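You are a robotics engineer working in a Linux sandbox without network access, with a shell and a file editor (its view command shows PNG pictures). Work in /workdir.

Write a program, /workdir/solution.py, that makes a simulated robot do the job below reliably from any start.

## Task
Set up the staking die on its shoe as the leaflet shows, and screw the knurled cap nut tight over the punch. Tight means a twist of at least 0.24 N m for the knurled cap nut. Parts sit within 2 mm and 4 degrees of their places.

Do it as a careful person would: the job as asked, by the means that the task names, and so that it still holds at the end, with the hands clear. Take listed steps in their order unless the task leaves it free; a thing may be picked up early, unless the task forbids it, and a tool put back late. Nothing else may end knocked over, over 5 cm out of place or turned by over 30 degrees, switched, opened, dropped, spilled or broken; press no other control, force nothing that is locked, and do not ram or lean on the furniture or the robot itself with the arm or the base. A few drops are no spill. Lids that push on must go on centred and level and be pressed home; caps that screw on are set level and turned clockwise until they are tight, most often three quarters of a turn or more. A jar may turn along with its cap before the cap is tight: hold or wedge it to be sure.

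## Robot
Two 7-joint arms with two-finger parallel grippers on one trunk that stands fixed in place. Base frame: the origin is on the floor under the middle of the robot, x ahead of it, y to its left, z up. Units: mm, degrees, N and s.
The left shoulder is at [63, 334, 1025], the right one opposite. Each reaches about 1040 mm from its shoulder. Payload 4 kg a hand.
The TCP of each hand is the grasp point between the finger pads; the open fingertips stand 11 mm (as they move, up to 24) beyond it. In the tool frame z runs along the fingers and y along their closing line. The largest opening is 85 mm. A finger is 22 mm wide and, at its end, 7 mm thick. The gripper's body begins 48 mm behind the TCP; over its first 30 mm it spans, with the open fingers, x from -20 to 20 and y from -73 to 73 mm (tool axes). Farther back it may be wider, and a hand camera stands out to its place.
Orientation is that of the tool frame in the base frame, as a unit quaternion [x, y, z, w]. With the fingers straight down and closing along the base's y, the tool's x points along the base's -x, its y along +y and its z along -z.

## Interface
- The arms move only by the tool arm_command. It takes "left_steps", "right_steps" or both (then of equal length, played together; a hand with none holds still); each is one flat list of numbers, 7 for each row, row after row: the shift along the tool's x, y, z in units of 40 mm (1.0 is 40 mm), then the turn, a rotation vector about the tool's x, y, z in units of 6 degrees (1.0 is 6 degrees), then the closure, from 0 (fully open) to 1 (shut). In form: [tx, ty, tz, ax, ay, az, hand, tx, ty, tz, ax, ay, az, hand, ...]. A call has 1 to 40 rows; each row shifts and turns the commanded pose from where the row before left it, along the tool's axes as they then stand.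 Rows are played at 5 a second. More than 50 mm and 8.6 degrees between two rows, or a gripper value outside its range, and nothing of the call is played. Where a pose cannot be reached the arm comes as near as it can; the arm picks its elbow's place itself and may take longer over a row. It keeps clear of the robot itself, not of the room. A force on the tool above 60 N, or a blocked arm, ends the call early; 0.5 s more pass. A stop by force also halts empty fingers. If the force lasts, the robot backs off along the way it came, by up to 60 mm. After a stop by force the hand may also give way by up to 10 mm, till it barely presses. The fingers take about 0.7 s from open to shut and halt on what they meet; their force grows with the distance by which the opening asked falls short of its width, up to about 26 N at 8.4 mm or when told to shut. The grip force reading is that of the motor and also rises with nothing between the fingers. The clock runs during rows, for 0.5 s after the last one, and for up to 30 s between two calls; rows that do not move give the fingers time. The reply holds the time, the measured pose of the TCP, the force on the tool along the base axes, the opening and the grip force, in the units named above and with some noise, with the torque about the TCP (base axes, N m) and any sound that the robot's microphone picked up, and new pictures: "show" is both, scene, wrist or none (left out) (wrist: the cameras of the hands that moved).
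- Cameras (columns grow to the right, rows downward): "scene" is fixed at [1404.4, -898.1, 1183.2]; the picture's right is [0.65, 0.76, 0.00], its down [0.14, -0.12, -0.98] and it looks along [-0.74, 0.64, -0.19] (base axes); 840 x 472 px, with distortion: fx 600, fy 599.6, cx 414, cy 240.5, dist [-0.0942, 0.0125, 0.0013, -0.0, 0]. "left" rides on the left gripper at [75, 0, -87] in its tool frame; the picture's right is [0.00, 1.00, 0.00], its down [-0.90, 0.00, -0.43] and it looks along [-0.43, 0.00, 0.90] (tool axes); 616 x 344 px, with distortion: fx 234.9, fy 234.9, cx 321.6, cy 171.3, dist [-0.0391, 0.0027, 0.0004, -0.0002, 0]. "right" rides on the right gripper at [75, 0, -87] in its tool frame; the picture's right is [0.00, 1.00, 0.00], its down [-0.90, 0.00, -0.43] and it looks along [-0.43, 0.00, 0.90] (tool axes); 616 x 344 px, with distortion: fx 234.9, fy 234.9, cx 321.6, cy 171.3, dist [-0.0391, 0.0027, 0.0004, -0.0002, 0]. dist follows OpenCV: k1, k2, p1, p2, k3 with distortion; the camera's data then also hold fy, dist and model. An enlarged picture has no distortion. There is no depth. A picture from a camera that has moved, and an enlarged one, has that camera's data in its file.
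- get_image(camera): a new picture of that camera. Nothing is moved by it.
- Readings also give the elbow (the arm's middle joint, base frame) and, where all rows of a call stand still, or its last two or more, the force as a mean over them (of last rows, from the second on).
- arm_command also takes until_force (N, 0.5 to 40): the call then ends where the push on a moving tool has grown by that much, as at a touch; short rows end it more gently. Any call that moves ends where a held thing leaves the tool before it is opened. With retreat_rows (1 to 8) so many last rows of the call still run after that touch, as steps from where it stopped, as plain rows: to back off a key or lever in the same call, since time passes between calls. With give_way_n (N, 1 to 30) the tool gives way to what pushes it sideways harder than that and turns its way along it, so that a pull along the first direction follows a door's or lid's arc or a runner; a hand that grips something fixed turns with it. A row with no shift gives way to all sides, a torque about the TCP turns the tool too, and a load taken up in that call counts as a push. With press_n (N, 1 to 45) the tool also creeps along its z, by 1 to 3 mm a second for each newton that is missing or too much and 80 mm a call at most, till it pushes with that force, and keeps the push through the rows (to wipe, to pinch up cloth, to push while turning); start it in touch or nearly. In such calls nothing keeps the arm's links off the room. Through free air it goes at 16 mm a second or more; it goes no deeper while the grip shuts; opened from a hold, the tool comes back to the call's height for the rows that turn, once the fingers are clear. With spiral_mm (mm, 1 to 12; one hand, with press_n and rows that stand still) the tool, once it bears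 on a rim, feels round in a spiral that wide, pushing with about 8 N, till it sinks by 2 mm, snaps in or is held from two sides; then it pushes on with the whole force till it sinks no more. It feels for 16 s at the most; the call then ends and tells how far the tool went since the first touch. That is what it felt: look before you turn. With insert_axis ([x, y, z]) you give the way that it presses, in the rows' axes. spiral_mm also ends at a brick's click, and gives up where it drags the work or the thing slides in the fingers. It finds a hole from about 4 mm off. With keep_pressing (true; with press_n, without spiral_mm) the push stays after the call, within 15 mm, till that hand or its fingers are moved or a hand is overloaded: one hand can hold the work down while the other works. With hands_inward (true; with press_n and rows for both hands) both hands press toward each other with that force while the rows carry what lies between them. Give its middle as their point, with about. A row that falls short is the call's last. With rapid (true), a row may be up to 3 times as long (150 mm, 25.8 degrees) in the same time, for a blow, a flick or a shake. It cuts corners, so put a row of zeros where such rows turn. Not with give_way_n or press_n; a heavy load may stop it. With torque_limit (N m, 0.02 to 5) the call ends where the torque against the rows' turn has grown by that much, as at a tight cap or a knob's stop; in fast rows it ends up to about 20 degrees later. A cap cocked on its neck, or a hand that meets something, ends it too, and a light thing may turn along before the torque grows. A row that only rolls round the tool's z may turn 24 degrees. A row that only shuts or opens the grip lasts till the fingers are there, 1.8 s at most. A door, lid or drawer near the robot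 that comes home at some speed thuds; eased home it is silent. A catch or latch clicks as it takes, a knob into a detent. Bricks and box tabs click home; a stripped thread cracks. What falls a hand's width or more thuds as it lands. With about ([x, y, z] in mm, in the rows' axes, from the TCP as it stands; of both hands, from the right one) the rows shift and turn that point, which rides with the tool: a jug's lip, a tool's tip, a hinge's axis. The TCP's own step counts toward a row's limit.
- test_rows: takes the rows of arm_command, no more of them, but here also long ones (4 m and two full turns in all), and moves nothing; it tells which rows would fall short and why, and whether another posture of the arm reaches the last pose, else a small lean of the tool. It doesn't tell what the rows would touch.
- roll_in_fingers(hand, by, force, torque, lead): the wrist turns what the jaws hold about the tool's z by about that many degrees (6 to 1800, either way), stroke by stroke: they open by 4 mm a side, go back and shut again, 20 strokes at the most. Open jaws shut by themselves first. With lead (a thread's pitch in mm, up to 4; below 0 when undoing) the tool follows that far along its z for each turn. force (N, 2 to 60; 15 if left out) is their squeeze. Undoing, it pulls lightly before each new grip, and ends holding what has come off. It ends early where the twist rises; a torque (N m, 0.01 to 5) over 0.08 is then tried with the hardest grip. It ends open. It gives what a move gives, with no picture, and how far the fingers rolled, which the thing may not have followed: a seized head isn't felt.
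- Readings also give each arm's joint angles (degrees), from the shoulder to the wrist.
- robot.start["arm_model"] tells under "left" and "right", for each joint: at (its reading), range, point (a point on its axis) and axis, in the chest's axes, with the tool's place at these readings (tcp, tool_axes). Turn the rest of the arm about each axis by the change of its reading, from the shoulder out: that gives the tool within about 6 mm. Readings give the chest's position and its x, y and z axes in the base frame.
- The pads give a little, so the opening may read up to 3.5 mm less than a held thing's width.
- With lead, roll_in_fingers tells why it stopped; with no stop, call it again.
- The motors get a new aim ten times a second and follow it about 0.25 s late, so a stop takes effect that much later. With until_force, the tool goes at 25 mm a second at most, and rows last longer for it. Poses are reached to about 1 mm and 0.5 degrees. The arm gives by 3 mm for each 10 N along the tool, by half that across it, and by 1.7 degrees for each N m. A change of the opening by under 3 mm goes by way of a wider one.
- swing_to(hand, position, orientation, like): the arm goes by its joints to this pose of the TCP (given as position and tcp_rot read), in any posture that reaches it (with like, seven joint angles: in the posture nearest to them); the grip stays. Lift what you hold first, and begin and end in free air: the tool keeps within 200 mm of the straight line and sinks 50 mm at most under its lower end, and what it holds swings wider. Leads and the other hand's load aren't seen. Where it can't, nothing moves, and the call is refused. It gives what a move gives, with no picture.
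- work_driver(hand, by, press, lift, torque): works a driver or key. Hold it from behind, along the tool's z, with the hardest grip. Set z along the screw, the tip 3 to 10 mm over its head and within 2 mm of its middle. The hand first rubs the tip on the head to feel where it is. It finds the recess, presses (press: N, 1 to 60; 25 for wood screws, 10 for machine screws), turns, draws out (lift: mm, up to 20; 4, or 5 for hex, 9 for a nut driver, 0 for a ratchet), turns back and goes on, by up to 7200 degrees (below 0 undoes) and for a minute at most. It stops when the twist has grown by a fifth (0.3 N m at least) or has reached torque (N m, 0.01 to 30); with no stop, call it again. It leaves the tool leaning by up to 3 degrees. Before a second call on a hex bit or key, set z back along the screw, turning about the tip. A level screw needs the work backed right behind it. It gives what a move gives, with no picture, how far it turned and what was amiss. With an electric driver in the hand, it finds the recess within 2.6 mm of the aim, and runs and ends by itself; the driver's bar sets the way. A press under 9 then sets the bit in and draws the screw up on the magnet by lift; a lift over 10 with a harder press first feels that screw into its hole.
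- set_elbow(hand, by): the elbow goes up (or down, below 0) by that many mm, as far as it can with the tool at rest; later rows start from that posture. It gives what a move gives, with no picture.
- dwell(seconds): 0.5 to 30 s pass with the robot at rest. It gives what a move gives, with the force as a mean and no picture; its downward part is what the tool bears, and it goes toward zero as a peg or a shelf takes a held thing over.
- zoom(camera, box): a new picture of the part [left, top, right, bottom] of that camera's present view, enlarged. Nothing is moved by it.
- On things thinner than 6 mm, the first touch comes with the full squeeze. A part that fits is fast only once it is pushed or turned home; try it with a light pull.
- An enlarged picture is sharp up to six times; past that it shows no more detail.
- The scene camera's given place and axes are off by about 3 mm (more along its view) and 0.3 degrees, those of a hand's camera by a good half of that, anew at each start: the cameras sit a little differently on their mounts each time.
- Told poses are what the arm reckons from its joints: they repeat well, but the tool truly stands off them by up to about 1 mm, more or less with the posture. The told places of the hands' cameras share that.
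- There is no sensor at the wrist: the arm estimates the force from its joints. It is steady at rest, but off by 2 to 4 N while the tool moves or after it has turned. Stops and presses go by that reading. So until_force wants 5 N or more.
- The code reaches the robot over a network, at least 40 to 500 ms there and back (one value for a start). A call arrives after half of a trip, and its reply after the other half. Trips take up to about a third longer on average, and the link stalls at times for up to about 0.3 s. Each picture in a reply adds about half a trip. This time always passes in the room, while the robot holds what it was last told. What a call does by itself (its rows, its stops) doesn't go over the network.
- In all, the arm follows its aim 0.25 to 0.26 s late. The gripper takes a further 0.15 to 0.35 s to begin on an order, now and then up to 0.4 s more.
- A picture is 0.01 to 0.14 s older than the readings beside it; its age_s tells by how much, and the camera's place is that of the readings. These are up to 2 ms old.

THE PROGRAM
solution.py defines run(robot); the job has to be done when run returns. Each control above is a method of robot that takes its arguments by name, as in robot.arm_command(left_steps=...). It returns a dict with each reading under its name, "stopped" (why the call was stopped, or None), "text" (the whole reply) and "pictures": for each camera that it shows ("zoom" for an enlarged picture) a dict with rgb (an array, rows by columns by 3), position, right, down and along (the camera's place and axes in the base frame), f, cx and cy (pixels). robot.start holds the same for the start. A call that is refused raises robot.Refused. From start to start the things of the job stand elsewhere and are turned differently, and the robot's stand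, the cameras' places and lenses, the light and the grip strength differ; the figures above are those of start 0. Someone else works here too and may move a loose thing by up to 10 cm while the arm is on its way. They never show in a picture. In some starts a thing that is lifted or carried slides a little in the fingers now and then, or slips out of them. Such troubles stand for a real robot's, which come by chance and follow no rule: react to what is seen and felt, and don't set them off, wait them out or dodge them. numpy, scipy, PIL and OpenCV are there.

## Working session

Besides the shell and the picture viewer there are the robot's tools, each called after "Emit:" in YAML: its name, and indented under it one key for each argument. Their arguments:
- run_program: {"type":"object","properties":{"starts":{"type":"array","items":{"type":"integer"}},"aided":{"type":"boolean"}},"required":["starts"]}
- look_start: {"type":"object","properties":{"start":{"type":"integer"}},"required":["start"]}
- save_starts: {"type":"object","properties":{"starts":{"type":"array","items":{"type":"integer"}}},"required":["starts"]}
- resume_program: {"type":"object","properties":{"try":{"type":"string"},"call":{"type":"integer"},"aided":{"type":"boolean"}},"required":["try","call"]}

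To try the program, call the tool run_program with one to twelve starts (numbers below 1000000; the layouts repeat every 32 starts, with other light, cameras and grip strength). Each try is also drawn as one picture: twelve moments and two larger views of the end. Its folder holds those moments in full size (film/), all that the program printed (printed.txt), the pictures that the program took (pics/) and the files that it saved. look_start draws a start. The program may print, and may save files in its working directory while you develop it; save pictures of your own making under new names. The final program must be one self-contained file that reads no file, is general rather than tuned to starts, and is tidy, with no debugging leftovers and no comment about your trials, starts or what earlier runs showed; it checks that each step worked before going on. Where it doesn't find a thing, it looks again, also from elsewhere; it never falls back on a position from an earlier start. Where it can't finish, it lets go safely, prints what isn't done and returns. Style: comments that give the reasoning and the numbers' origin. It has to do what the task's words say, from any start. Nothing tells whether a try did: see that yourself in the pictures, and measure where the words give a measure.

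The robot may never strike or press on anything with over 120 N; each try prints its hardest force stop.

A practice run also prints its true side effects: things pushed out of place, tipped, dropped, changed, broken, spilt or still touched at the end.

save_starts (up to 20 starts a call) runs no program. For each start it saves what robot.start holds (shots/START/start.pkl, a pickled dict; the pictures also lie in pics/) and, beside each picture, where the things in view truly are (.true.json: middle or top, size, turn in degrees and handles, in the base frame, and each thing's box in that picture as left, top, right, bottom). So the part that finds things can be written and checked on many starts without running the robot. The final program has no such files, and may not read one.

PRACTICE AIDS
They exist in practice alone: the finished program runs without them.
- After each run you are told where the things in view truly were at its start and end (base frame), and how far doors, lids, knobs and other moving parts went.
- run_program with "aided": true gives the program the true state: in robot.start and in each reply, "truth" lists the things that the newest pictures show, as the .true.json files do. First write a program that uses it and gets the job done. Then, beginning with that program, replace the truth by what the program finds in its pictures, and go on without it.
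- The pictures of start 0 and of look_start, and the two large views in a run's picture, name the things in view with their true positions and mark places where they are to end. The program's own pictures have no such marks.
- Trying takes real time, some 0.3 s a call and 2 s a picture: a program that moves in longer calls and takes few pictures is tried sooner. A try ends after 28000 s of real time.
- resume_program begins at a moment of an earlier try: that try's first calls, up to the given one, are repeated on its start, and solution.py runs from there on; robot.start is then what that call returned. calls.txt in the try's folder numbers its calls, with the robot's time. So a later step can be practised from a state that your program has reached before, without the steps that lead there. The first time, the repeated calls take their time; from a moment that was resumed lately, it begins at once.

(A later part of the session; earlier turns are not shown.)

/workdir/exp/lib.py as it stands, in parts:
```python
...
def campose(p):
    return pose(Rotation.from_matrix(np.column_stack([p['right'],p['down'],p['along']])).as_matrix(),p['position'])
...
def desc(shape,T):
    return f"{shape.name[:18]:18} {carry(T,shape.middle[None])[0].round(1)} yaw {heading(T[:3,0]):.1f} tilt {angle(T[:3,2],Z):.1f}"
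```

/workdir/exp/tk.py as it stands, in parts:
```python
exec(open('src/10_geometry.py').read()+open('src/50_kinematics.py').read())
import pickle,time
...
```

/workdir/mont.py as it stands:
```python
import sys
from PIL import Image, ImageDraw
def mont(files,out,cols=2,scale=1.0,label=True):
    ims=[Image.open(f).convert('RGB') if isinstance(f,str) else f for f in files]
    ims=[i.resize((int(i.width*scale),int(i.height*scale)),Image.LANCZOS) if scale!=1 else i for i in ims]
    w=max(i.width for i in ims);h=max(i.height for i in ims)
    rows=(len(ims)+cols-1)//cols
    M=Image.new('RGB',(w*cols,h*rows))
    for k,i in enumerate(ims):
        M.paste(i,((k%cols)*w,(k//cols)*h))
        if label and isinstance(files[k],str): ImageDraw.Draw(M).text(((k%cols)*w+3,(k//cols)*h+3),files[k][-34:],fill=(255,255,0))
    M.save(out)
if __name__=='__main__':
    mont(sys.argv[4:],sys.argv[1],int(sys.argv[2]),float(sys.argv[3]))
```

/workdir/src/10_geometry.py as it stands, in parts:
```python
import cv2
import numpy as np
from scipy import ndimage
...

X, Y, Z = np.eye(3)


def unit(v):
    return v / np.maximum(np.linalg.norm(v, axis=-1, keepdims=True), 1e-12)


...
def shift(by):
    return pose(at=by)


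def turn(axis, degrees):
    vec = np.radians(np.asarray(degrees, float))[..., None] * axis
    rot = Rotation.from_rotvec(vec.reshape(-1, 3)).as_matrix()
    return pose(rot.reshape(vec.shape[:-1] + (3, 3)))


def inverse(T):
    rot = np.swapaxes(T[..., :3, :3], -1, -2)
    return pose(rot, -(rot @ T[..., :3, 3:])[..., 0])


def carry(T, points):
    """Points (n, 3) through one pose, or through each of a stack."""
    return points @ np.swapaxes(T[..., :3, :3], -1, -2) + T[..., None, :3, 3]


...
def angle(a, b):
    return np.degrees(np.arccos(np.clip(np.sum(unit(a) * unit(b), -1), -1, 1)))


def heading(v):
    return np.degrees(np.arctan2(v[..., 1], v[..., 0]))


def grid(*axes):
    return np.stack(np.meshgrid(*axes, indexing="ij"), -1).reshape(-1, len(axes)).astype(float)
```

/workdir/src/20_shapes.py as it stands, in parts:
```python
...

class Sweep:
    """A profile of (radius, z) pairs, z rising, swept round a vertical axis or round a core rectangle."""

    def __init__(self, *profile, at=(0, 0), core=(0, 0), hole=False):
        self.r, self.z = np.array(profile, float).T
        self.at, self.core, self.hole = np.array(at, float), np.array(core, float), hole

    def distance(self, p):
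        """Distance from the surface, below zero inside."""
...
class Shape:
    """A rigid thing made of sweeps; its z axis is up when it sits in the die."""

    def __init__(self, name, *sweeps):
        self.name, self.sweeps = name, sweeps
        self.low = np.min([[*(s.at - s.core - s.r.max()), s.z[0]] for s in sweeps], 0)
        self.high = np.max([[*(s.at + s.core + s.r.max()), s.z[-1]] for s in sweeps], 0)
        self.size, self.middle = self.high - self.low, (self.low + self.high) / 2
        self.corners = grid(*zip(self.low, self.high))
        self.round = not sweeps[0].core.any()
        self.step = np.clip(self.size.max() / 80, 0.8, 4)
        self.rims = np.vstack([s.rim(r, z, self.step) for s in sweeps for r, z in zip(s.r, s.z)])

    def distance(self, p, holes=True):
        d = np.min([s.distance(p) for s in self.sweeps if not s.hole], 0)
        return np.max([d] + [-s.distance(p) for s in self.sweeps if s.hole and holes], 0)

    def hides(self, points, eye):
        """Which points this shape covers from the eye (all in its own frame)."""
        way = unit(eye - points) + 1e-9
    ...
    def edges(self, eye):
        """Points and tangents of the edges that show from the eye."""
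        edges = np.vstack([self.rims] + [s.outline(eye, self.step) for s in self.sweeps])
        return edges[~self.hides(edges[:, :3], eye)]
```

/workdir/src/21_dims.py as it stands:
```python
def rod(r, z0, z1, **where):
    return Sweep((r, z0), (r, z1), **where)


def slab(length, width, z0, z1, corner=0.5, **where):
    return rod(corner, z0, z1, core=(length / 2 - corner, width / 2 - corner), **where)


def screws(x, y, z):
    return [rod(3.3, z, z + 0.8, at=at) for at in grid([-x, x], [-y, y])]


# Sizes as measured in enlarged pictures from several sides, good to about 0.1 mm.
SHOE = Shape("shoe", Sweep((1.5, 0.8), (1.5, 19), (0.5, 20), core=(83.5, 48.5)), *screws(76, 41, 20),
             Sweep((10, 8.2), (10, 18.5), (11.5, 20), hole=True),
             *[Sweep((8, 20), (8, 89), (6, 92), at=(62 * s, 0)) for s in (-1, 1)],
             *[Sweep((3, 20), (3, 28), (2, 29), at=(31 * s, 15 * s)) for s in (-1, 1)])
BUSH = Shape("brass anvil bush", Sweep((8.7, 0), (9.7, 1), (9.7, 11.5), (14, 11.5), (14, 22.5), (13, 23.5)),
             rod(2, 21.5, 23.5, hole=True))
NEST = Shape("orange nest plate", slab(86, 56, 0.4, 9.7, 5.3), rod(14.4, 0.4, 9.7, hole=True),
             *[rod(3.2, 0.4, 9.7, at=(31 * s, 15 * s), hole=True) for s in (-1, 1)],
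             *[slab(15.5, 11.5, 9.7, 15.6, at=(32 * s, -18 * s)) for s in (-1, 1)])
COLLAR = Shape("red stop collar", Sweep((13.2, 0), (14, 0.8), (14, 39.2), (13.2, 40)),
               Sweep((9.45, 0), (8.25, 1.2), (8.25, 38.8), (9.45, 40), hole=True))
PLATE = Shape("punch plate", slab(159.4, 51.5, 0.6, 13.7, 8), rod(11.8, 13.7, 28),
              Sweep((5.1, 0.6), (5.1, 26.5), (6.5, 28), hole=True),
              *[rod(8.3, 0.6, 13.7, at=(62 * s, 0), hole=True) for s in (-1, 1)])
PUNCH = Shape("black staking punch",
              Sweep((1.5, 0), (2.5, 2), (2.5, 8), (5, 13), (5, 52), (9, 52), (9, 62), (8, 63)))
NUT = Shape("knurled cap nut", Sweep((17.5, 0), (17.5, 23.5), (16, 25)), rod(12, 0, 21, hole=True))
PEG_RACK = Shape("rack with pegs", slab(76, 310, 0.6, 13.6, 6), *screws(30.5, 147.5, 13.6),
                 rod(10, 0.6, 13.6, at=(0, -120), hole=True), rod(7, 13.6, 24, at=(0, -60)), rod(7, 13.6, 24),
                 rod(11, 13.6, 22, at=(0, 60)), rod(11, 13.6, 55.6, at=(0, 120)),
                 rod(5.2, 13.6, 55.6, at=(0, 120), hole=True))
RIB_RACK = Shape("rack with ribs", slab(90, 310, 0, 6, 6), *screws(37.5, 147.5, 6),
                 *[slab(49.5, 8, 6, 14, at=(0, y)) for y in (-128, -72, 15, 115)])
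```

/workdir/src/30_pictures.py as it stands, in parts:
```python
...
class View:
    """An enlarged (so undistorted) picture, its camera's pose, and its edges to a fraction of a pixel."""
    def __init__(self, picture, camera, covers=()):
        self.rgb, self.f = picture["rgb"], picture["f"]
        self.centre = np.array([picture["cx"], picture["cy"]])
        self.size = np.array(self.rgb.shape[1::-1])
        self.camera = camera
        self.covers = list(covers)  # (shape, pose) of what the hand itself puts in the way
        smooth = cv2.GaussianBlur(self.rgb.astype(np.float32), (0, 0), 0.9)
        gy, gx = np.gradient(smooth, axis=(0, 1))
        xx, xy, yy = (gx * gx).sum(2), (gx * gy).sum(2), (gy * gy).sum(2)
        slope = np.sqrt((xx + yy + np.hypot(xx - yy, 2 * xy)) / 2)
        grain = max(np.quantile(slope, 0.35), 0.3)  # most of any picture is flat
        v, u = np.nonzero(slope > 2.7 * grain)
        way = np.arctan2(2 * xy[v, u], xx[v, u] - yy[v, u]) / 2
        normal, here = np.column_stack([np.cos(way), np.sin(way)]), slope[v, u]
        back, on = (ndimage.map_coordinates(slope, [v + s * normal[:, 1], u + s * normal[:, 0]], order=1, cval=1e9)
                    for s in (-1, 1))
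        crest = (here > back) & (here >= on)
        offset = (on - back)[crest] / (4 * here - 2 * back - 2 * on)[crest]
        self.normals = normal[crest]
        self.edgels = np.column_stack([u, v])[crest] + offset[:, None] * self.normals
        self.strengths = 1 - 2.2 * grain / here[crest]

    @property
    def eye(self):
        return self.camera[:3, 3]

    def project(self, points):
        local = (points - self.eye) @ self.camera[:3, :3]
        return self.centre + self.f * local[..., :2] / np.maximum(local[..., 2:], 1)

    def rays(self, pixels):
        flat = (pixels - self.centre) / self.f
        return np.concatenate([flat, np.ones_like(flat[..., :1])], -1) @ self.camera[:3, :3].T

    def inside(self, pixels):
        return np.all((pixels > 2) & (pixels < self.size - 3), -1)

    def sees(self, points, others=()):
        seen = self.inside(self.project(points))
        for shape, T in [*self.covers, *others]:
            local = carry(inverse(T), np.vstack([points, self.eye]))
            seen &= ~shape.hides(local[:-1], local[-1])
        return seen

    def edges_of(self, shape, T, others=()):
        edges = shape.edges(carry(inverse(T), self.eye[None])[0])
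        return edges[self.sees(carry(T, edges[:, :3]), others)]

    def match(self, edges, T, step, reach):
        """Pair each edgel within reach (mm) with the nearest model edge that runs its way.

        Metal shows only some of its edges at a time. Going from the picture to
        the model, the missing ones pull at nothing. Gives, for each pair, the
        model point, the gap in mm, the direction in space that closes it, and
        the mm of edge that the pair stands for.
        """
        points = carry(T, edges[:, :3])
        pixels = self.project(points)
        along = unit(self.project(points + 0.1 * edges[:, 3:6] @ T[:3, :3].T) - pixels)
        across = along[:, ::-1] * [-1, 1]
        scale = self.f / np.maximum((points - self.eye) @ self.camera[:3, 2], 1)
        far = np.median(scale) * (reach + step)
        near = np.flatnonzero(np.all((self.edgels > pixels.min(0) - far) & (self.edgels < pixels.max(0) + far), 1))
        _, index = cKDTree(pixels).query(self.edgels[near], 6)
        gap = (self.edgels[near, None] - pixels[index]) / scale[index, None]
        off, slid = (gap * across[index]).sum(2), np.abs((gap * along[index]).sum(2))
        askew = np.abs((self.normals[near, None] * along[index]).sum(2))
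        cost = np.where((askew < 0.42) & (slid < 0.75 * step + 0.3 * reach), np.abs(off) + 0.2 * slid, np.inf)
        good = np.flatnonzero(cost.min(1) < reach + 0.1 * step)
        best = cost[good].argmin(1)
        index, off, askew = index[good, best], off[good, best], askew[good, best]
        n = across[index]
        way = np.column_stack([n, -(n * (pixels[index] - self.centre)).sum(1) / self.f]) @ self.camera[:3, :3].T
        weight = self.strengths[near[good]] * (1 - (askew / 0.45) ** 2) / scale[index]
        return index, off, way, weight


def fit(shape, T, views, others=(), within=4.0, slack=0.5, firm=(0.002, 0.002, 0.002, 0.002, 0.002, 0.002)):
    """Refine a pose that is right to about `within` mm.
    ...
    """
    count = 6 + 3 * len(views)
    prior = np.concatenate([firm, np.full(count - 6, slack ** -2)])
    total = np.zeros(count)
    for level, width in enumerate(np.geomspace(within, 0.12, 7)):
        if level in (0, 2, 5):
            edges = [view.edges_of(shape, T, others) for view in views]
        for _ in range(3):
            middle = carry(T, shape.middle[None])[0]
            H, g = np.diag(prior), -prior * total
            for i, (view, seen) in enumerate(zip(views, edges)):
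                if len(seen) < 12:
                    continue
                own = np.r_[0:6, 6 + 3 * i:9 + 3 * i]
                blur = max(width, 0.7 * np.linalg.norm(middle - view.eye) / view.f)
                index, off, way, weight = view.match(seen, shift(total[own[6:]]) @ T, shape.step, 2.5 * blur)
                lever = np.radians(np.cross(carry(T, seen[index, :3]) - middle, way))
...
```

View /workdir/v/a.png

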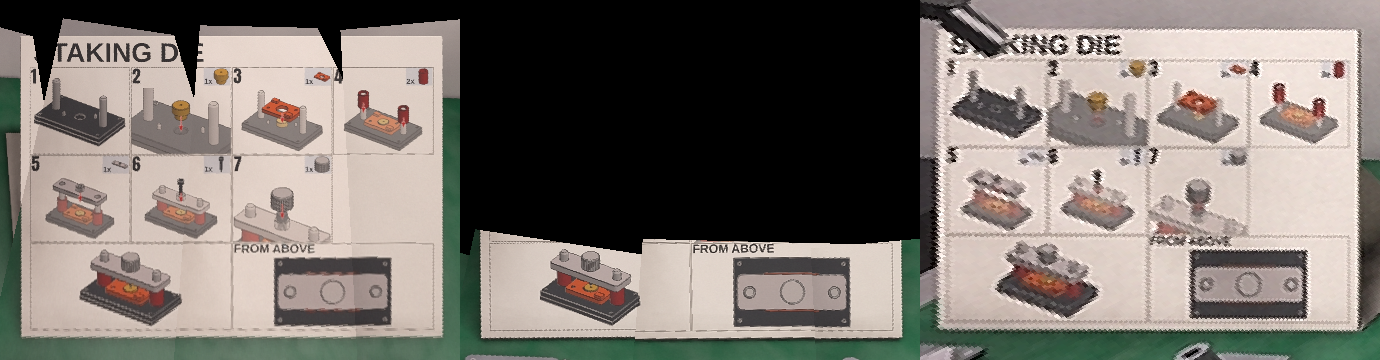

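```bash
cd /workdir && python3 - <<'EOF'
import re
s=open('src/10_geometry.py').read()
s=s.replace("import cv2\n","from functools import cached_property, lru_cache\n\nimport cv2\n")
s=s.replace("X, Y, Z = np.eye(3)\n","X, Y, Z = np.eye(3)\nRANDOM = np.random.default_rng(0)\n")
s=s.replace('''def turn(axis, degrees):
''','''def turn(axis, degrees=1.0):
''')
open('src/10_geometry.py','w').write(s)

s=open('src/20_shapes.py').read()
s=s.replace('''class Sweep:''','''TINTS = ("dark", "grey", "bleached", "green", "red", "orange", "brass", "other")
# Directions about 20 degrees apart, spread over the sphere by the golden angle.
ASPECTS = (turn(Z, 137.5 * np.arange(120)) @ turn(Y, np.degrees(np.arccos(np.linspace(1, -1, 120)))))[:, :3, 2]


class Sweep:''')
s=s.replace('''    """A rigid thing made of sweeps; its z axis is up when it sits in the die."""

    def __init__(self, name, *sweeps):
        self.name, self.sweeps = name, sweeps
''','''    """A rigid thing made of sweeps; its z axis is up when it sits in the die.

    `rests` are the turns in which it can lie, and the tints tell how well
    each class of colour speaks for it.
    """

    def __init__(self, name, *sweeps, rests=(np.eye(4),), **tints):
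        self.name, self.sweeps, self.rests = name, sweeps, np.array(rests)
        self.tints = np.array([tints.get(tint, 0) for tint in TINTS], np.float32)
        self.loose = len(rests) > 1
''')
s=s.replace('''
    def distance(self, p, holes=True):''','''        self.sketches = np.full((len(ASPECTS), 64, 6), np.nan, np.float32)

    @cached_property
    def filling(self):
        """Points well inside: from any side they show in the shape's own colour."""
        points = RANDOM.uniform(self.low, self.high, (3000, 3))
        return points[self.distance(points) < -min(1.5, self.size.min() / 4)][:20]

    def centre(self, T):
        return carry(T, self.middle[None])[..., 0, :]

    def lowest(self, T):
        return (T[..., 2, :3] @ self.rims[::3, :3].T).min(-1) + T[..., 2, 3]

    def distance(self, p, holes=True):''')
s=s.replace('''        return edges[~self.hides(edges[:, :3], eye)]
''','''        return edges[~self.hides(edges[:, :3], eye)]

    def sketch(self, toward):
        """A few of the edges that show from each direction, worked out once for the nearest aspect."""
        aspect = (toward @ ASPECTS.T).argmax(1)
        for i in np.unique(aspect[np.isnan(self.sketches[aspect, 0, 0])]):
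            edges = self.edges(self.middle + 400 * ASPECTS[i])
            self.sketches[i] = edges[np.linspace(0, len(edges) - 1, self.sketches.shape[1]).astype(int)]
        return self.sketches[aspect]
''')
open('src/20_shapes.py','w').write(s)

open('src/21_dims.py','w').write('''def rod(r, z0, z1, **where):
    return Sweep((r, z0), (r, z1), **where)


def slab(length, width, z0, z1, corner=0.5, **where):
    return rod(corner, z0, z1, core=(length / 2 - corner, width / 2 - corner), **where)


def screws(x, y, z):
    return [rod(3.3, z, z + 0.8, at=at) for at in grid([-x, x], [-y, y])]


ROUND_RESTS = turn(Y, [0, 90, 180])
FLAT_RESTS = [*turn(X, [0, 0, 0, 180, 180, 90, -90]), *turn(Y, [90, -90])]

# Sizes as measured in enlarged pictures from several sides, good to about 0.1 mm.
SHOE = Shape("shoe", Sweep((1.5, 0.8), (1.5, 19), (0.5, 20), core=(83.5, 48.5)), *screws(76, 41, 20),
             Sweep((10, 8.2), (10, 18.5), (11.5, 20), hole=True),
             *[Sweep((8, 20), (8, 89), (6, 92), at=(62 * s, 0)) for s in (-1, 1)],
             *[Sweep((3, 20), (3, 28), (2, 29), at=(31 * s, 15 * s)) for s in (-1, 1)],
             dark=1, grey=1, bleached=1)
BUSH = Shape("brass anvil bush", Sweep((8.7, 0), (9.7, 1), (9.7, 11.5), (14, 11.5), (14, 22.5), (13, 23.5)),
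             rod(2, 21.5, 23.5, hole=True),
             rests=ROUND_RESTS, brass=1, bleached=0.7, orange=0.3, dark=0.2, green=0.2)
NEST = Shape("orange nest plate", slab(86, 56, 0.4, 9.7, 5.3), rod(14.4, 0.4, 9.7, hole=True),
             *[rod(3.2, 0.4, 9.7, at=(31 * s, 15 * s), hole=True) for s in (-1, 1)],
             *[slab(15.5, 11.5, 9.7, 15.6, at=(32 * s, -18 * s)) for s in (-1, 1)],
             rests=FLAT_RESTS, orange=1, red=0.6, brass=0.5)
COLLAR = Shape("red stop collar", Sweep((13.2, 0), (14, 0.8), (14, 39.2), (13.2, 40)),
               Sweep((9.45, 0), (8.25, 1.2), (8.25, 38.8), (9.45, 40), hole=True),
               rests=ROUND_RESTS[:2], red=1, orange=0.4, dark=0.3)
PLATE = Shape("punch plate", slab(159.4, 51.5, 0.6, 13.7, 8), rod(11.8, 13.7, 28),
              Sweep((5.1, 0.6), (5.1, 26.5), (6.5, 28), hole=True),
              *[rod(8.3, 0.6, 13.7, at=(62 * s, 0), hole=True) for s in (-1, 1)],
              rests=FLAT_RESTS, grey=1, bleached=1, dark=0.6, green=0.1)
PUNCH = Shape("black staking punch",
              Sweep((1.5, 0), (2.5, 2), (2.5, 8), (5, 13), (5, 52), (9, 52), (9, 62), (8, 63)),
              rests=turn(Y, [84, 84, 84, 180]), dark=1, grey=0.8, bleached=0.3)
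NUT = Shape("knurled cap nut", Sweep((17.5, 0), (17.5, 23.5), (16, 25)), rod(12, 0, 21, hole=True),
            rests=ROUND_RESTS, grey=1, bleached=1, dark=0.7, green=0.2)
PEG_RACK = Shape("rack with pegs", slab(76, 310, 0.6, 13.6, 6), *screws(30.5, 147.5, 13.6),
                 rod(10, 0.6, 13.6, at=(0, -120), hole=True), rod(7, 13.6, 24, at=(0, -60)), rod(7, 13.6, 24),
                 rod(11, 13.6, 22, at=(0, 60)), rod(11, 13.6, 55.6, at=(0, 120)),
                 rod(5.2, 13.6, 55.6, at=(0, 120), hole=True), dark=1, grey=1, bleached=1)
RIB_RACK = Shape("rack with ribs", slab(90, 310, 0, 6, 6), *screws(37.5, 147.5, 6),
                 *[slab(49.5, 8, 6, 14, at=(0, y)) for y in (-128, -72, 15, 95)], dark=1, grey=1, bleached=1)
# The leaflet's board and the frames printed on it.
LEAFLET = Shape("leaflet", slab(420, 300, -2, 0), Sweep((0.5, 0), core=(201, 130), at=(0, -11)),
                Sweep((0.5, 0), core=(201, 43), at=(0, -11)), Sweep((0.5, 0), core=(100, 86), at=(0, 32)),
                rests=turn(X, [62]), dark=1, grey=1, bleached=1, orange=0.7, brass=0.7)


''')

s=open('src/30_pictures.py').read()
s=s.replace('''        self.strengths = 1 - 2.2 * grain / here[crest]
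''','''        self.strengths = 1 - 2.2 * grain / here[crest]
        self.strong = np.flatnonzero(self.strengths > 0.55)
        hue, saturation, value = cv2.split(cv2.cvtColor(smooth, cv2.COLOR_RGB2HSV))
        hue, vivid = (hue + 20) % 360 - 20, saturation * value / (value + 15)  # noise tints the darkest pixels
        classes = {"green": (hue > 95) & (hue < 180) & (vivid > 0.14), "red": (hue < 12) & (vivid > 0.3),
                   "orange": (hue < 32) & (vivid > 0.3), "brass": (hue <= 95) & (vivid > 0.27),
                   "other": vivid > 0.35, "bleached": value > 240, "grey": value > 90}
        self.tints = np.select(list(classes.values()), [TINTS.index(name) for name in classes]).astype(np.uint8)

    @cached_property
    def gaps(self):
        """For eight directions, every pixel's distance (in quarter pixels) from a strong edge that runs that way."""
        blank = np.ones((8, *self.size[::-1]), np.uint8)
        u, v = np.round(self.edgels[self.strong]).astype(int).T
        way = np.floor(heading(self.normals[self.strong]) / 22.5).astype(int) + 4
        blank[way % 8, v, u] = blank[(way + 1) % 8, v, u] = 0
        return np.array([np.minimum(4 * cv2.distanceTransform(b, cv2.DIST_L2, 3), 255) for b in blank], np.uint8)
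''')
s=s.replace('''    def sees(self, points, others=()):''','''    def tints_at(self, points):
        """The class of colour in which each point shows, and whether it is in the picture at all."""
        pixels = self.project(points)
        index = np.clip(pixels + 0.5, 0, self.size - 1).astype(int)
        return self.tints[index[..., 1], index[..., 0]], self.inside(pixels)

    def frames(self, centres, radius):
        """Which balls of this radius reach into the picture."""
        depth = (centres - self.eye) @ self.camera[:3, 2]
        beyond = (np.abs(self.project(centres) - self.size / 2) - self.size / 2).max(-1)
        return (depth > 30) & (beyond * depth < radius * self.f)

    def sees(self, points, others=()):''')
s=s.replace('''    def match(self, edges''','''    def likeness(self, shape, T, blur):
        """For many poses at once: how much of the shape's sketch lies within `blur` mm of an edge, and in view."""
        centres = shape.centre(T)
        sketch = shape.sketch(((self.eye - centres)[:, None] @ T[:, :3, :3])[:, 0])
        local = (inverse(self.camera) @ T).astype(np.float32)
        (x, y, z), (dx, dy, dz) = (np.moveaxis(local[:, :3, :3] @ np.swapaxes(part, 1, 2), 1, 0)
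                                   for part in (sketch[..., :3], sketch[..., 3:]))
        z = np.maximum(z + local[:, 2, 3:], 1)
        x, y = (x + local[:, 0, 3:]) / z, (y + local[:, 1, 3:]) / z
        way = (np.arctan2(dy - y * dz, dx - x * dz) * (8 / np.pi) + 8.5).astype(int) % 8
        u, v = ((a * self.f + float(c + 0.5)).astype(int) for a, c in zip((x, y), self.centre))
        inside = (u > 2) & (v > 2) & (u < self.size[0] - 3) & (v < self.size[1] - 3)
        gap = self.gaps[way, v * inside, u * inside] / (4 * np.maximum(float(blur * self.f) / z, 1.2))
        tints, shown = self.tints_at(carry(T, shape.filling))
        colour = ((shape.tints[tints] * shown).sum(1) + 0.5) / (shown.sum(1) + 1)
        return (np.maximum(1 - gap ** 2 / 4, 0) ** 2 * inside).mean(1) * colour, inside.mean(1)

    def match(self, edges''')
s=s.replace("middle = carry(T, shape.middle[None])[0]","middle = shape.centre(T)")
open('src/30_pictures.py','w').write(s)
EOF
cat > src/40_search.py <<'EOF'
# ---------------------------------------------------------------------------
# Finding things
# ---------------------------------------------------------------------------

def likeness(shape, T, views, blur):
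    """Share of the shape's edges that the views bear out, for many poses; one that is barely in view gets less."""
    found, shown = np.zeros(len(T)), np.full(len(T), 0.4)
    centres = shape.centre(T)
    for view in views:
        framed = view.frames(centres, shape.size.max() / 3)
        if framed.any():
            here = view.likeness(shape, T[framed], blur)
            found[framed] += here[0]
            shown[framed] += here[1]
    return found / shown


def support(shape, T, views, others):
    """Like likeness(), but for one pose, with every edge, and leaving out what other things hide."""
    found, shown = 0.0, 0.25
    for view in views:
        edges = view.edges_of(shape, T, others)
        if len(edges) < 12:
            continue
        blur = max(0.25, 0.8 * np.linalg.norm(shape.centre(T) - view.eye) / view.f)
        index, off, _, weight = view.match(edges, T, shape.step, 2.5 * blur)
        borne = np.bincount(index, weight * np.exp(-0.5 * (off / blur) ** 2), len(edges)) / shape.step
        filling = carry(T, shape.filling)
        colour = np.append(shape.tints[view.tints_at(filling)[0]][view.sees(filling, others)], 0.7).mean()
        share = min(1.0, 2 * len(edges) / len(shape.rims))
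        found += share * colour * np.minimum(ndimage.uniform_filter1d(borne, 3), 1).mean()
        shown += share
    return found / shown


def guess_from_edges(shape, clues, floor, count):
    """Poses that lay a random edge of the shape on a random clue (a line of sight and the plane of its edge).

    That leaves the way it rests and its height to chance: flat on the bench
    for half of them, the others propped up on something.
    """
    eye, ray, plane = np.split(clues[RANDOM.integers(len(clues), size=count)], 3, 1)
    propped = shape.loose * RANDOM.choice([0, 1, 3], count, p=[0.5, 0.35, 0.15])
    T = turn(RANDOM.normal(0, 9, (count, 3)), propped) @ shape.rests[RANDOM.integers(len(shape.rests), size=count)]
    edge = shape.sketch(T[:, 2, :3])[np.arange(count), RANDOM.integers(shape.sketches.shape[1], size=count)]
    along = (T[:, :3, :3] @ edge[:, 3:, None])[..., 0]
    slant = -plane[:, 2] * along[:, 2] / (np.hypot(*plane[:, :2].T) * np.hypot(*along[:, :2].T) + 1e-9)
    aside = RANDOM.choice([-1, 1], count) * np.degrees(np.arccos(np.clip(slant, -1, 1)))
    T = turn(Z, heading(plane) - heading(along) + aside) @ T
    point = (T[:, :3, :3] @ edge[:, :3, None])[..., 0]
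    height = floor + propped ** 1.5 * RANDOM.uniform(0, 16, count) + point[:, 2] - shape.lowest(T)
    T[:, :3, 3] = eye + ray * ((height - eye[:, 2]) / ray[:, 2])[:, None] - point
    return T


def jiggle(shape, T, by):
    """Random poses near these, moved by about `by` mm at the shape's ends; what stands fixed stays level."""
    centres = shape.centre(T)
    step = RANDOM.normal(0, by, (len(T), 6)) * (RANDOM.random((len(T), 6)) < 0.6)
    step *= 1 if shape.loose else [0, 0, 1, 1, 1, 0.5]
    return shift(centres + step[:, 3:]) @ turn(step[:, :3], np.degrees(2.5 / shape.size.max())) @ shift(-centres) @ T


def alike(shape, T, other):
    """Which poses are much the same as the other one."""
    near = np.linalg.norm(shape.centre(T) - shape.centre(other), axis=-1) < 0.2 * shape.size.max()
    return near & (angle(T[..., :3, 2], other[:3, 2]) < 25) & (shape.loose | (T[..., :3, 0] @ other[:3, 0] > 0))


def climb(shape, T, views):
    """Let the likeliest guesses settle on the edges, ever fewer of them ever more finely; gives the distinct best."""
    blurs = np.geomspace(1.5 + shape.size.max() / 60, 0.7 + shape.size.max() / 300, 8)
    score = likeness(shape, T, views, blurs[0])
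    for blur, count in zip(blurs, (500, 250, 120, 60, 30, 16, 10, 8)):
        order, kept = np.argsort(-score), []
        while count <= 60 and len(order) and len(kept) < count:
            kept.append(order[0])
            order = order[~alike(shape, T[order], T[order[0]])]
        T = T[kept or order[:count]]
        for _ in range(1 if count > 120 else 3):
            brood = np.repeat(T, 6 if count > 60 else 20, 0)
            brood = np.concatenate([T[:, None], jiggle(shape, brood, 0.7 * blur).reshape(len(T), -1, 4, 4)], 1)
            score = likeness(shape, brood.reshape(-1, 4, 4), views, blur).reshape(len(T), -1)
            T, score = brood[np.arange(len(T)), score.argmax(1)], score.max(1)
    order = np.argsort(-score)
    return T[order], score[order]


def green_votes(views, points):
    """In how many views each point shows as bare bench, and in how many it shows at all."""
    votes = np.zeros((2, len(points)))
    for view in views:
        tints, shown = view.tints_at(points)
        votes += shown & (tints == TINTS.index("green")), shown
    return votes


def bench_height(views):
    """The height at which the views agree best on where the bench's green ends."""
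    def discord(z):
        green, shown = green_votes(views, grid(np.arange(200, 1000, 7), np.arange(-450, 450, 7), [z]))
        return (green * (shown - green)).sum() / ((green * (shown - 1)).sum() + 1e-9) + 50 / (green.sum() + 1)
    return min(min(np.arange(560, 960, 20), key=discord) + np.arange(-14, 15, 2), key=discord)


def clues_in(views, floor):
    """Eye, line of sight and plane of the strong edges that lie near the bench's green."""
    clues = []
    for view in views:
        green = cv2.erode((view.tints == TINTS.index("green")).astype(np.uint8), np.ones((5, 5)))
        away = cv2.distanceTransform(1 - green, cv2.DIST_L2, 3) * (view.eye[2] - floor) / view.f
        at = view.edgels[view.strong[::2]]
        rays, ahead = view.rays(at), view.rays(at + view.normals[view.strong[::2], ::-1] * [-1, 1])
        keep = (away[tuple(at.astype(int).T[::-1])] < 90) & (rays[:, 2] < -0.1)
        clues.append(np.hstack([0 * rays + view.eye, rays, unit(np.cross(rays, ahead))])[keep])
    return np.vstack(clues)


def unexplained(clues, shape, T):
    """The clues whose lines of sight pass clear of a thing."""
    eye, ray = carry(inverse(T), clues[:, :3]), unit(clues[:, 3:6]) @ T[:3, :3]
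    run = ((shape.middle - eye) * ray).sum(1) - np.linalg.norm(shape.size) / 2
    for _ in range(14):
        gap = shape.distance(eye + run[:, None] * ray, holes=False)
        run += np.maximum(gap - 1.5, 0)
    return clues[gap > 2.5]


def off_edges(clues, shape, T):
    """The clues that are not edges of this thing."""
    keep = np.ones(len(clues), bool)
    for eye in np.unique(clues[:, :3], axis=0):
        own = np.flatnonzero((clues[:, :3] == eye).all(1))
        edges = carry(T, shape.edges(carry(inverse(T), eye[None])[0])[:, :3]) - eye
        gap = cKDTree(unit(edges)).query(unit(clues[own, 3:6]))[0] * np.linalg.norm(edges, axis=1).mean()
        keep[own] = gap > 1.5 + shape.step / 2
    return clues[keep]


EOF
cat > exp/t1.py <<'EOF'
exec(open('/workdir/exp/lib.py').read())
def load(d):
    out,tr=pickle.load(open(d+'/survey.pkl','rb'))
    return [View(p,campose(p)) for k,h,r,p in out[:16]],tr
for d in sorted(glob.glob('runs/0*_start3[2-5]?'),key=lambda d:d[-3:])[int(sys.argv[1]):int(sys.argv[2])]:
    t=time.time();views,tr=load(d);t1=time.time();z=bench_height(views);clues=clues_in(views,z);print(d,z,len(clues),'%.1f %.1f'%(t1-t,time.time()-t1))
    known=[]
    for sh in [LEAFLET,SHOE,PEG_RACK,RIB_RACK,PLATE,NEST,COLLAR,COLLAR,BUSH,NUT,PUNCH]:
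        t=time.time();G=guess_from_edges(sh,clues,z,15000);t1=time.time();T,sc=climb(sh,G,views);t2=time.time()
        keep=[i for i in range(len(T)) if not any(s is sh and np.linalg.norm(s.centre(P)-s.centre(T[i]))<20 for s,P in known)];T,sc=T[keep],sc[keep]
        vs=[v for v in views if v.frames(sh.centre(T[0]),sh.size.max()/3)]
        P=fit(sh,T[0],vs,known,within=2);su=support(sh,P,vs,known);t3=time.time()
        e=[(np.linalg.norm(np.array(x['centre'])-sh.centre(P)).round(1),x['tilt']) for x in tr if x['name']==sh.name]
        print(' ',desc(sh,P),sc[:4],'sup %.2f'%su,'err %.1f %d'%min(e) if e else '',len(clues),'t %.1f %.1f %.1f'%(t1-t,t2-t1,t3-t2))
        known.append((sh,P));clues=(unexplained if sh.loose or sh is LEAFLET else off_edges)(clues,sh,P)
EOF
export OMP_NUM_THREADS=1; python3 exp/t1.py 0 3
```

```text
runs/015_start320 746 35216 0.4 0.4
  leaflet            [493.5 423.1 886. ] yaw 1.9 tilt 63.9 [0.47 0.41 0.4  0.36] sup 0.34 err 36.5 0 35216 t 0.1 0.7 0.8
  shoe               [513.6 155.1 786.2] yaw -0.1 tilt 0.1 [0.62 0.59 0.33 0.31] sup 0.24  29731 t 0.0 0.7 0.6
  rack with pegs     [674.  120.2 767.3] yaw -0.1 tilt 0.8 [0.65 0.54 0.43 0.39] sup 0.25  26587 t 0.0 0.8 0.6
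  rack with ribs     [348.2 120.7 744.7] yaw -0.1 tilt 1.0 [0.53 0.41 0.38 0.36] sup 0.24  23374 t 0.0 0.6 0.4
  punch plate        [331.9 151.4 769.1] yaw 44.7 tilt 0.7 [0.72 0.69 0.6  0.58] sup 0.54 err 1.6 0 20895 t 0.3 0.4 0.2
  orange nest plate  [320.5 -34.9 751.2] yaw 166.6 tilt 165.1 [0.67 0.6  0.31 0.27] sup 0.44 err 4.4 15 19725 t 0.3 0.3 0.1
  red stop collar    [531.5 -14.5 762.9] yaw -56.8 tilt 0.6 [0.58 0.52 0.24 0.24] sup 0.28 err 3.3 0 19027 t 0.1 0.4 0.1
  red stop collar    [448.  227.3 762. ] yaw -95.6 tilt 0.2 [0.56 0.31 0.26 0.23] sup 0.30 err 2.4 0 18733 t 0.0 0.4 0.2
  brass anvil bush   [548.1 255.8 756.2] yaw 171.6 tilt 3.0 [0.5  0.33 0.31 0.29] sup 0.28 err 5.4 0 18138 t 0.1 0.3 0.1
  knurled cap nut    [971.8 402.4 746.4] yaw 43.4 tilt 96.8 [0.48 0.47 0.47 0.46] sup 0.21 err 542.4 0 17957 t 0.1 0.3 0.0
  black staking punc [610.4  55.3 750.1] yaw 126.5 tilt 83.8 [0.48 0.38 0.38 0.34] sup 0.27 err 4.1 84 17751 t 0.1 0.4 0.1
runs/016_start321 750 39022 0.3 0.4
  leaflet            [552.7 311.5 880.7] yaw 6.1 tilt 59.8 [0.54 0.42 0.38 0.38] sup 0.28 err 20.4 0 39022 t 0.1 0.7 1.2
  shoe               [516.2  54.2 786.4] yaw 179.9 tilt 0.2 [0.62 0.61 0.29 0.28] sup 0.24  27708 t 0.0 0.4 0.5
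  rack with pegs     [676.1  19.6 769.2] yaw -0.2 tilt 0.4 [0.64 0.57 0.38 0.36] sup 0.19  25016 t 0.0 0.5 0.4
  rack with ribs     [350.9  19.5 747. ] yaw -0.0 tilt 1.1 [0.52 0.38 0.38 0.37] sup 0.24  22198 t 0.0 0.5 0.4
  punch plate        [400.7 138.1 762.6] yaw -165.4 tilt 9.1 [0.7  0.62 0.62 0.58] sup 0.41 err 2.5 10 19755 t 0.0 0.4 0.4
  orange nest plate  [342.7 -51.1 762.3] yaw -77.4 tilt 1.3 [0.57 0.51 0.36 0.31] sup 0.36 err 1.4 0 18117 t 0.0 0.3 0.1
  red stop collar    [ 604.8 -103.2  761.2] yaw -87.8 tilt 0.3 [0.55 0.5  0.33 0.25] sup 0.28 err 1.9 0 17463 t 0.0 0.3 0.1
  red stop collar    [577.7 158.7 761. ] yaw 84.3 tilt 0.7 [0.53 0.27 0.25 0.25] sup 0.21 err 2.1 0 16885 t 0.0 0.4 0.2
  brass anvil bush   [512.4 -73.8 753.3] yaw 113.3 tilt 4.0 [0.48 0.45 0.36 0.35] sup 0.24 err 2.1 0 16300 t 0.0 0.3 0.1
  knurled cap nut    [ 462.  -130.8  753.5] yaw -69.9 tilt 5.2 [0.49 0.44 0.42 0.42] sup 0.24 err 3.1 0 16128 t 0.0 0.3 0.1
  black staking punc [578.6 -36.3 744.2] yaw -147.0 tilt 84.5 [0.44 0.32 0.32 0.3 ] sup 0.32 err 2.9 84 15760 t 0.0 0.4 0.1
runs/016_start322 742 42618 0.3 0.4
  leaflet            [623.7 282.5 872.8] yaw 2.8 tilt 60.0 [0.49 0.43 0.38 0.38] sup 0.38 err 19.5 0 42618 t 0.1 0.9 1.4
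  shoe               [616.2  56.2 784.9] yaw 180.0 tilt 0.2 [0.68 0.67 0.3  0.3 ] sup 0.25  30651 t 0.1 0.4 0.5
  rack with pegs     [776.6  20.9 766.5] yaw 0.2 tilt 0.2 [0.7  0.53 0.37 0.33] sup 0.29  28199 t 0.0 0.5 0.4
  rack with ribs     [451.7  21.  745.4] yaw 0.1 tilt 0.6 [0.55 0.38 0.35 0.34] sup 0.18  24593 t 0.0 0.6 0.6
  punch plate        [467.9  82.9 766.8] yaw -130.6 tilt 0.9 [0.71 0.7  0.61 0.52] sup 0.32 err 1.7 0 20932 t 0.0 0.4 0.4
  orange nest plate  [403.  -55.1 749. ] yaw -161.7 tilt 167.8 [0.61 0.6  0.33 0.29] sup 0.28 err 8.6 12 19407 t 0.0 0.4 0.2
  red stop collar    [621.8 -80.6 752.8] yaw 30.3 tilt 0.5 [0.48 0.42 0.42 0.34] sup 0.25 err 7.5 0 18122 t 0.0 0.3 0.1
  red stop collar    [697.1 -32.5 748.8] yaw -89.9 tilt 89.8 [0.44 0.4  0.35 0.32] sup 0.19 err 6.1 90 17543 t 0.0 0.3 0.1
  brass anvil bush   [ 608.5 -133.6  744.4] yaw -119.1 tilt 1.2 [0.41 0.33 0.31 0.3 ] sup 0.24 err 7.9 0 17228 t 0.0 0.4 0.1
  knurled cap nut    [1028.    15.1  790.8] yaw -68.3 tilt 64.6 [0.62 0.54 0.52 0.46] sup 0.15 err 523.8 12 16900 t 0.0 0.3 0.1
  black staking punc [844.5  26.4 741.6] yaw 168.8 tilt 84.6 [0.39 0.32 0.31 0.31] sup 0.21 err 6.1 84 16688 t 0.0 0.3 0.1
```

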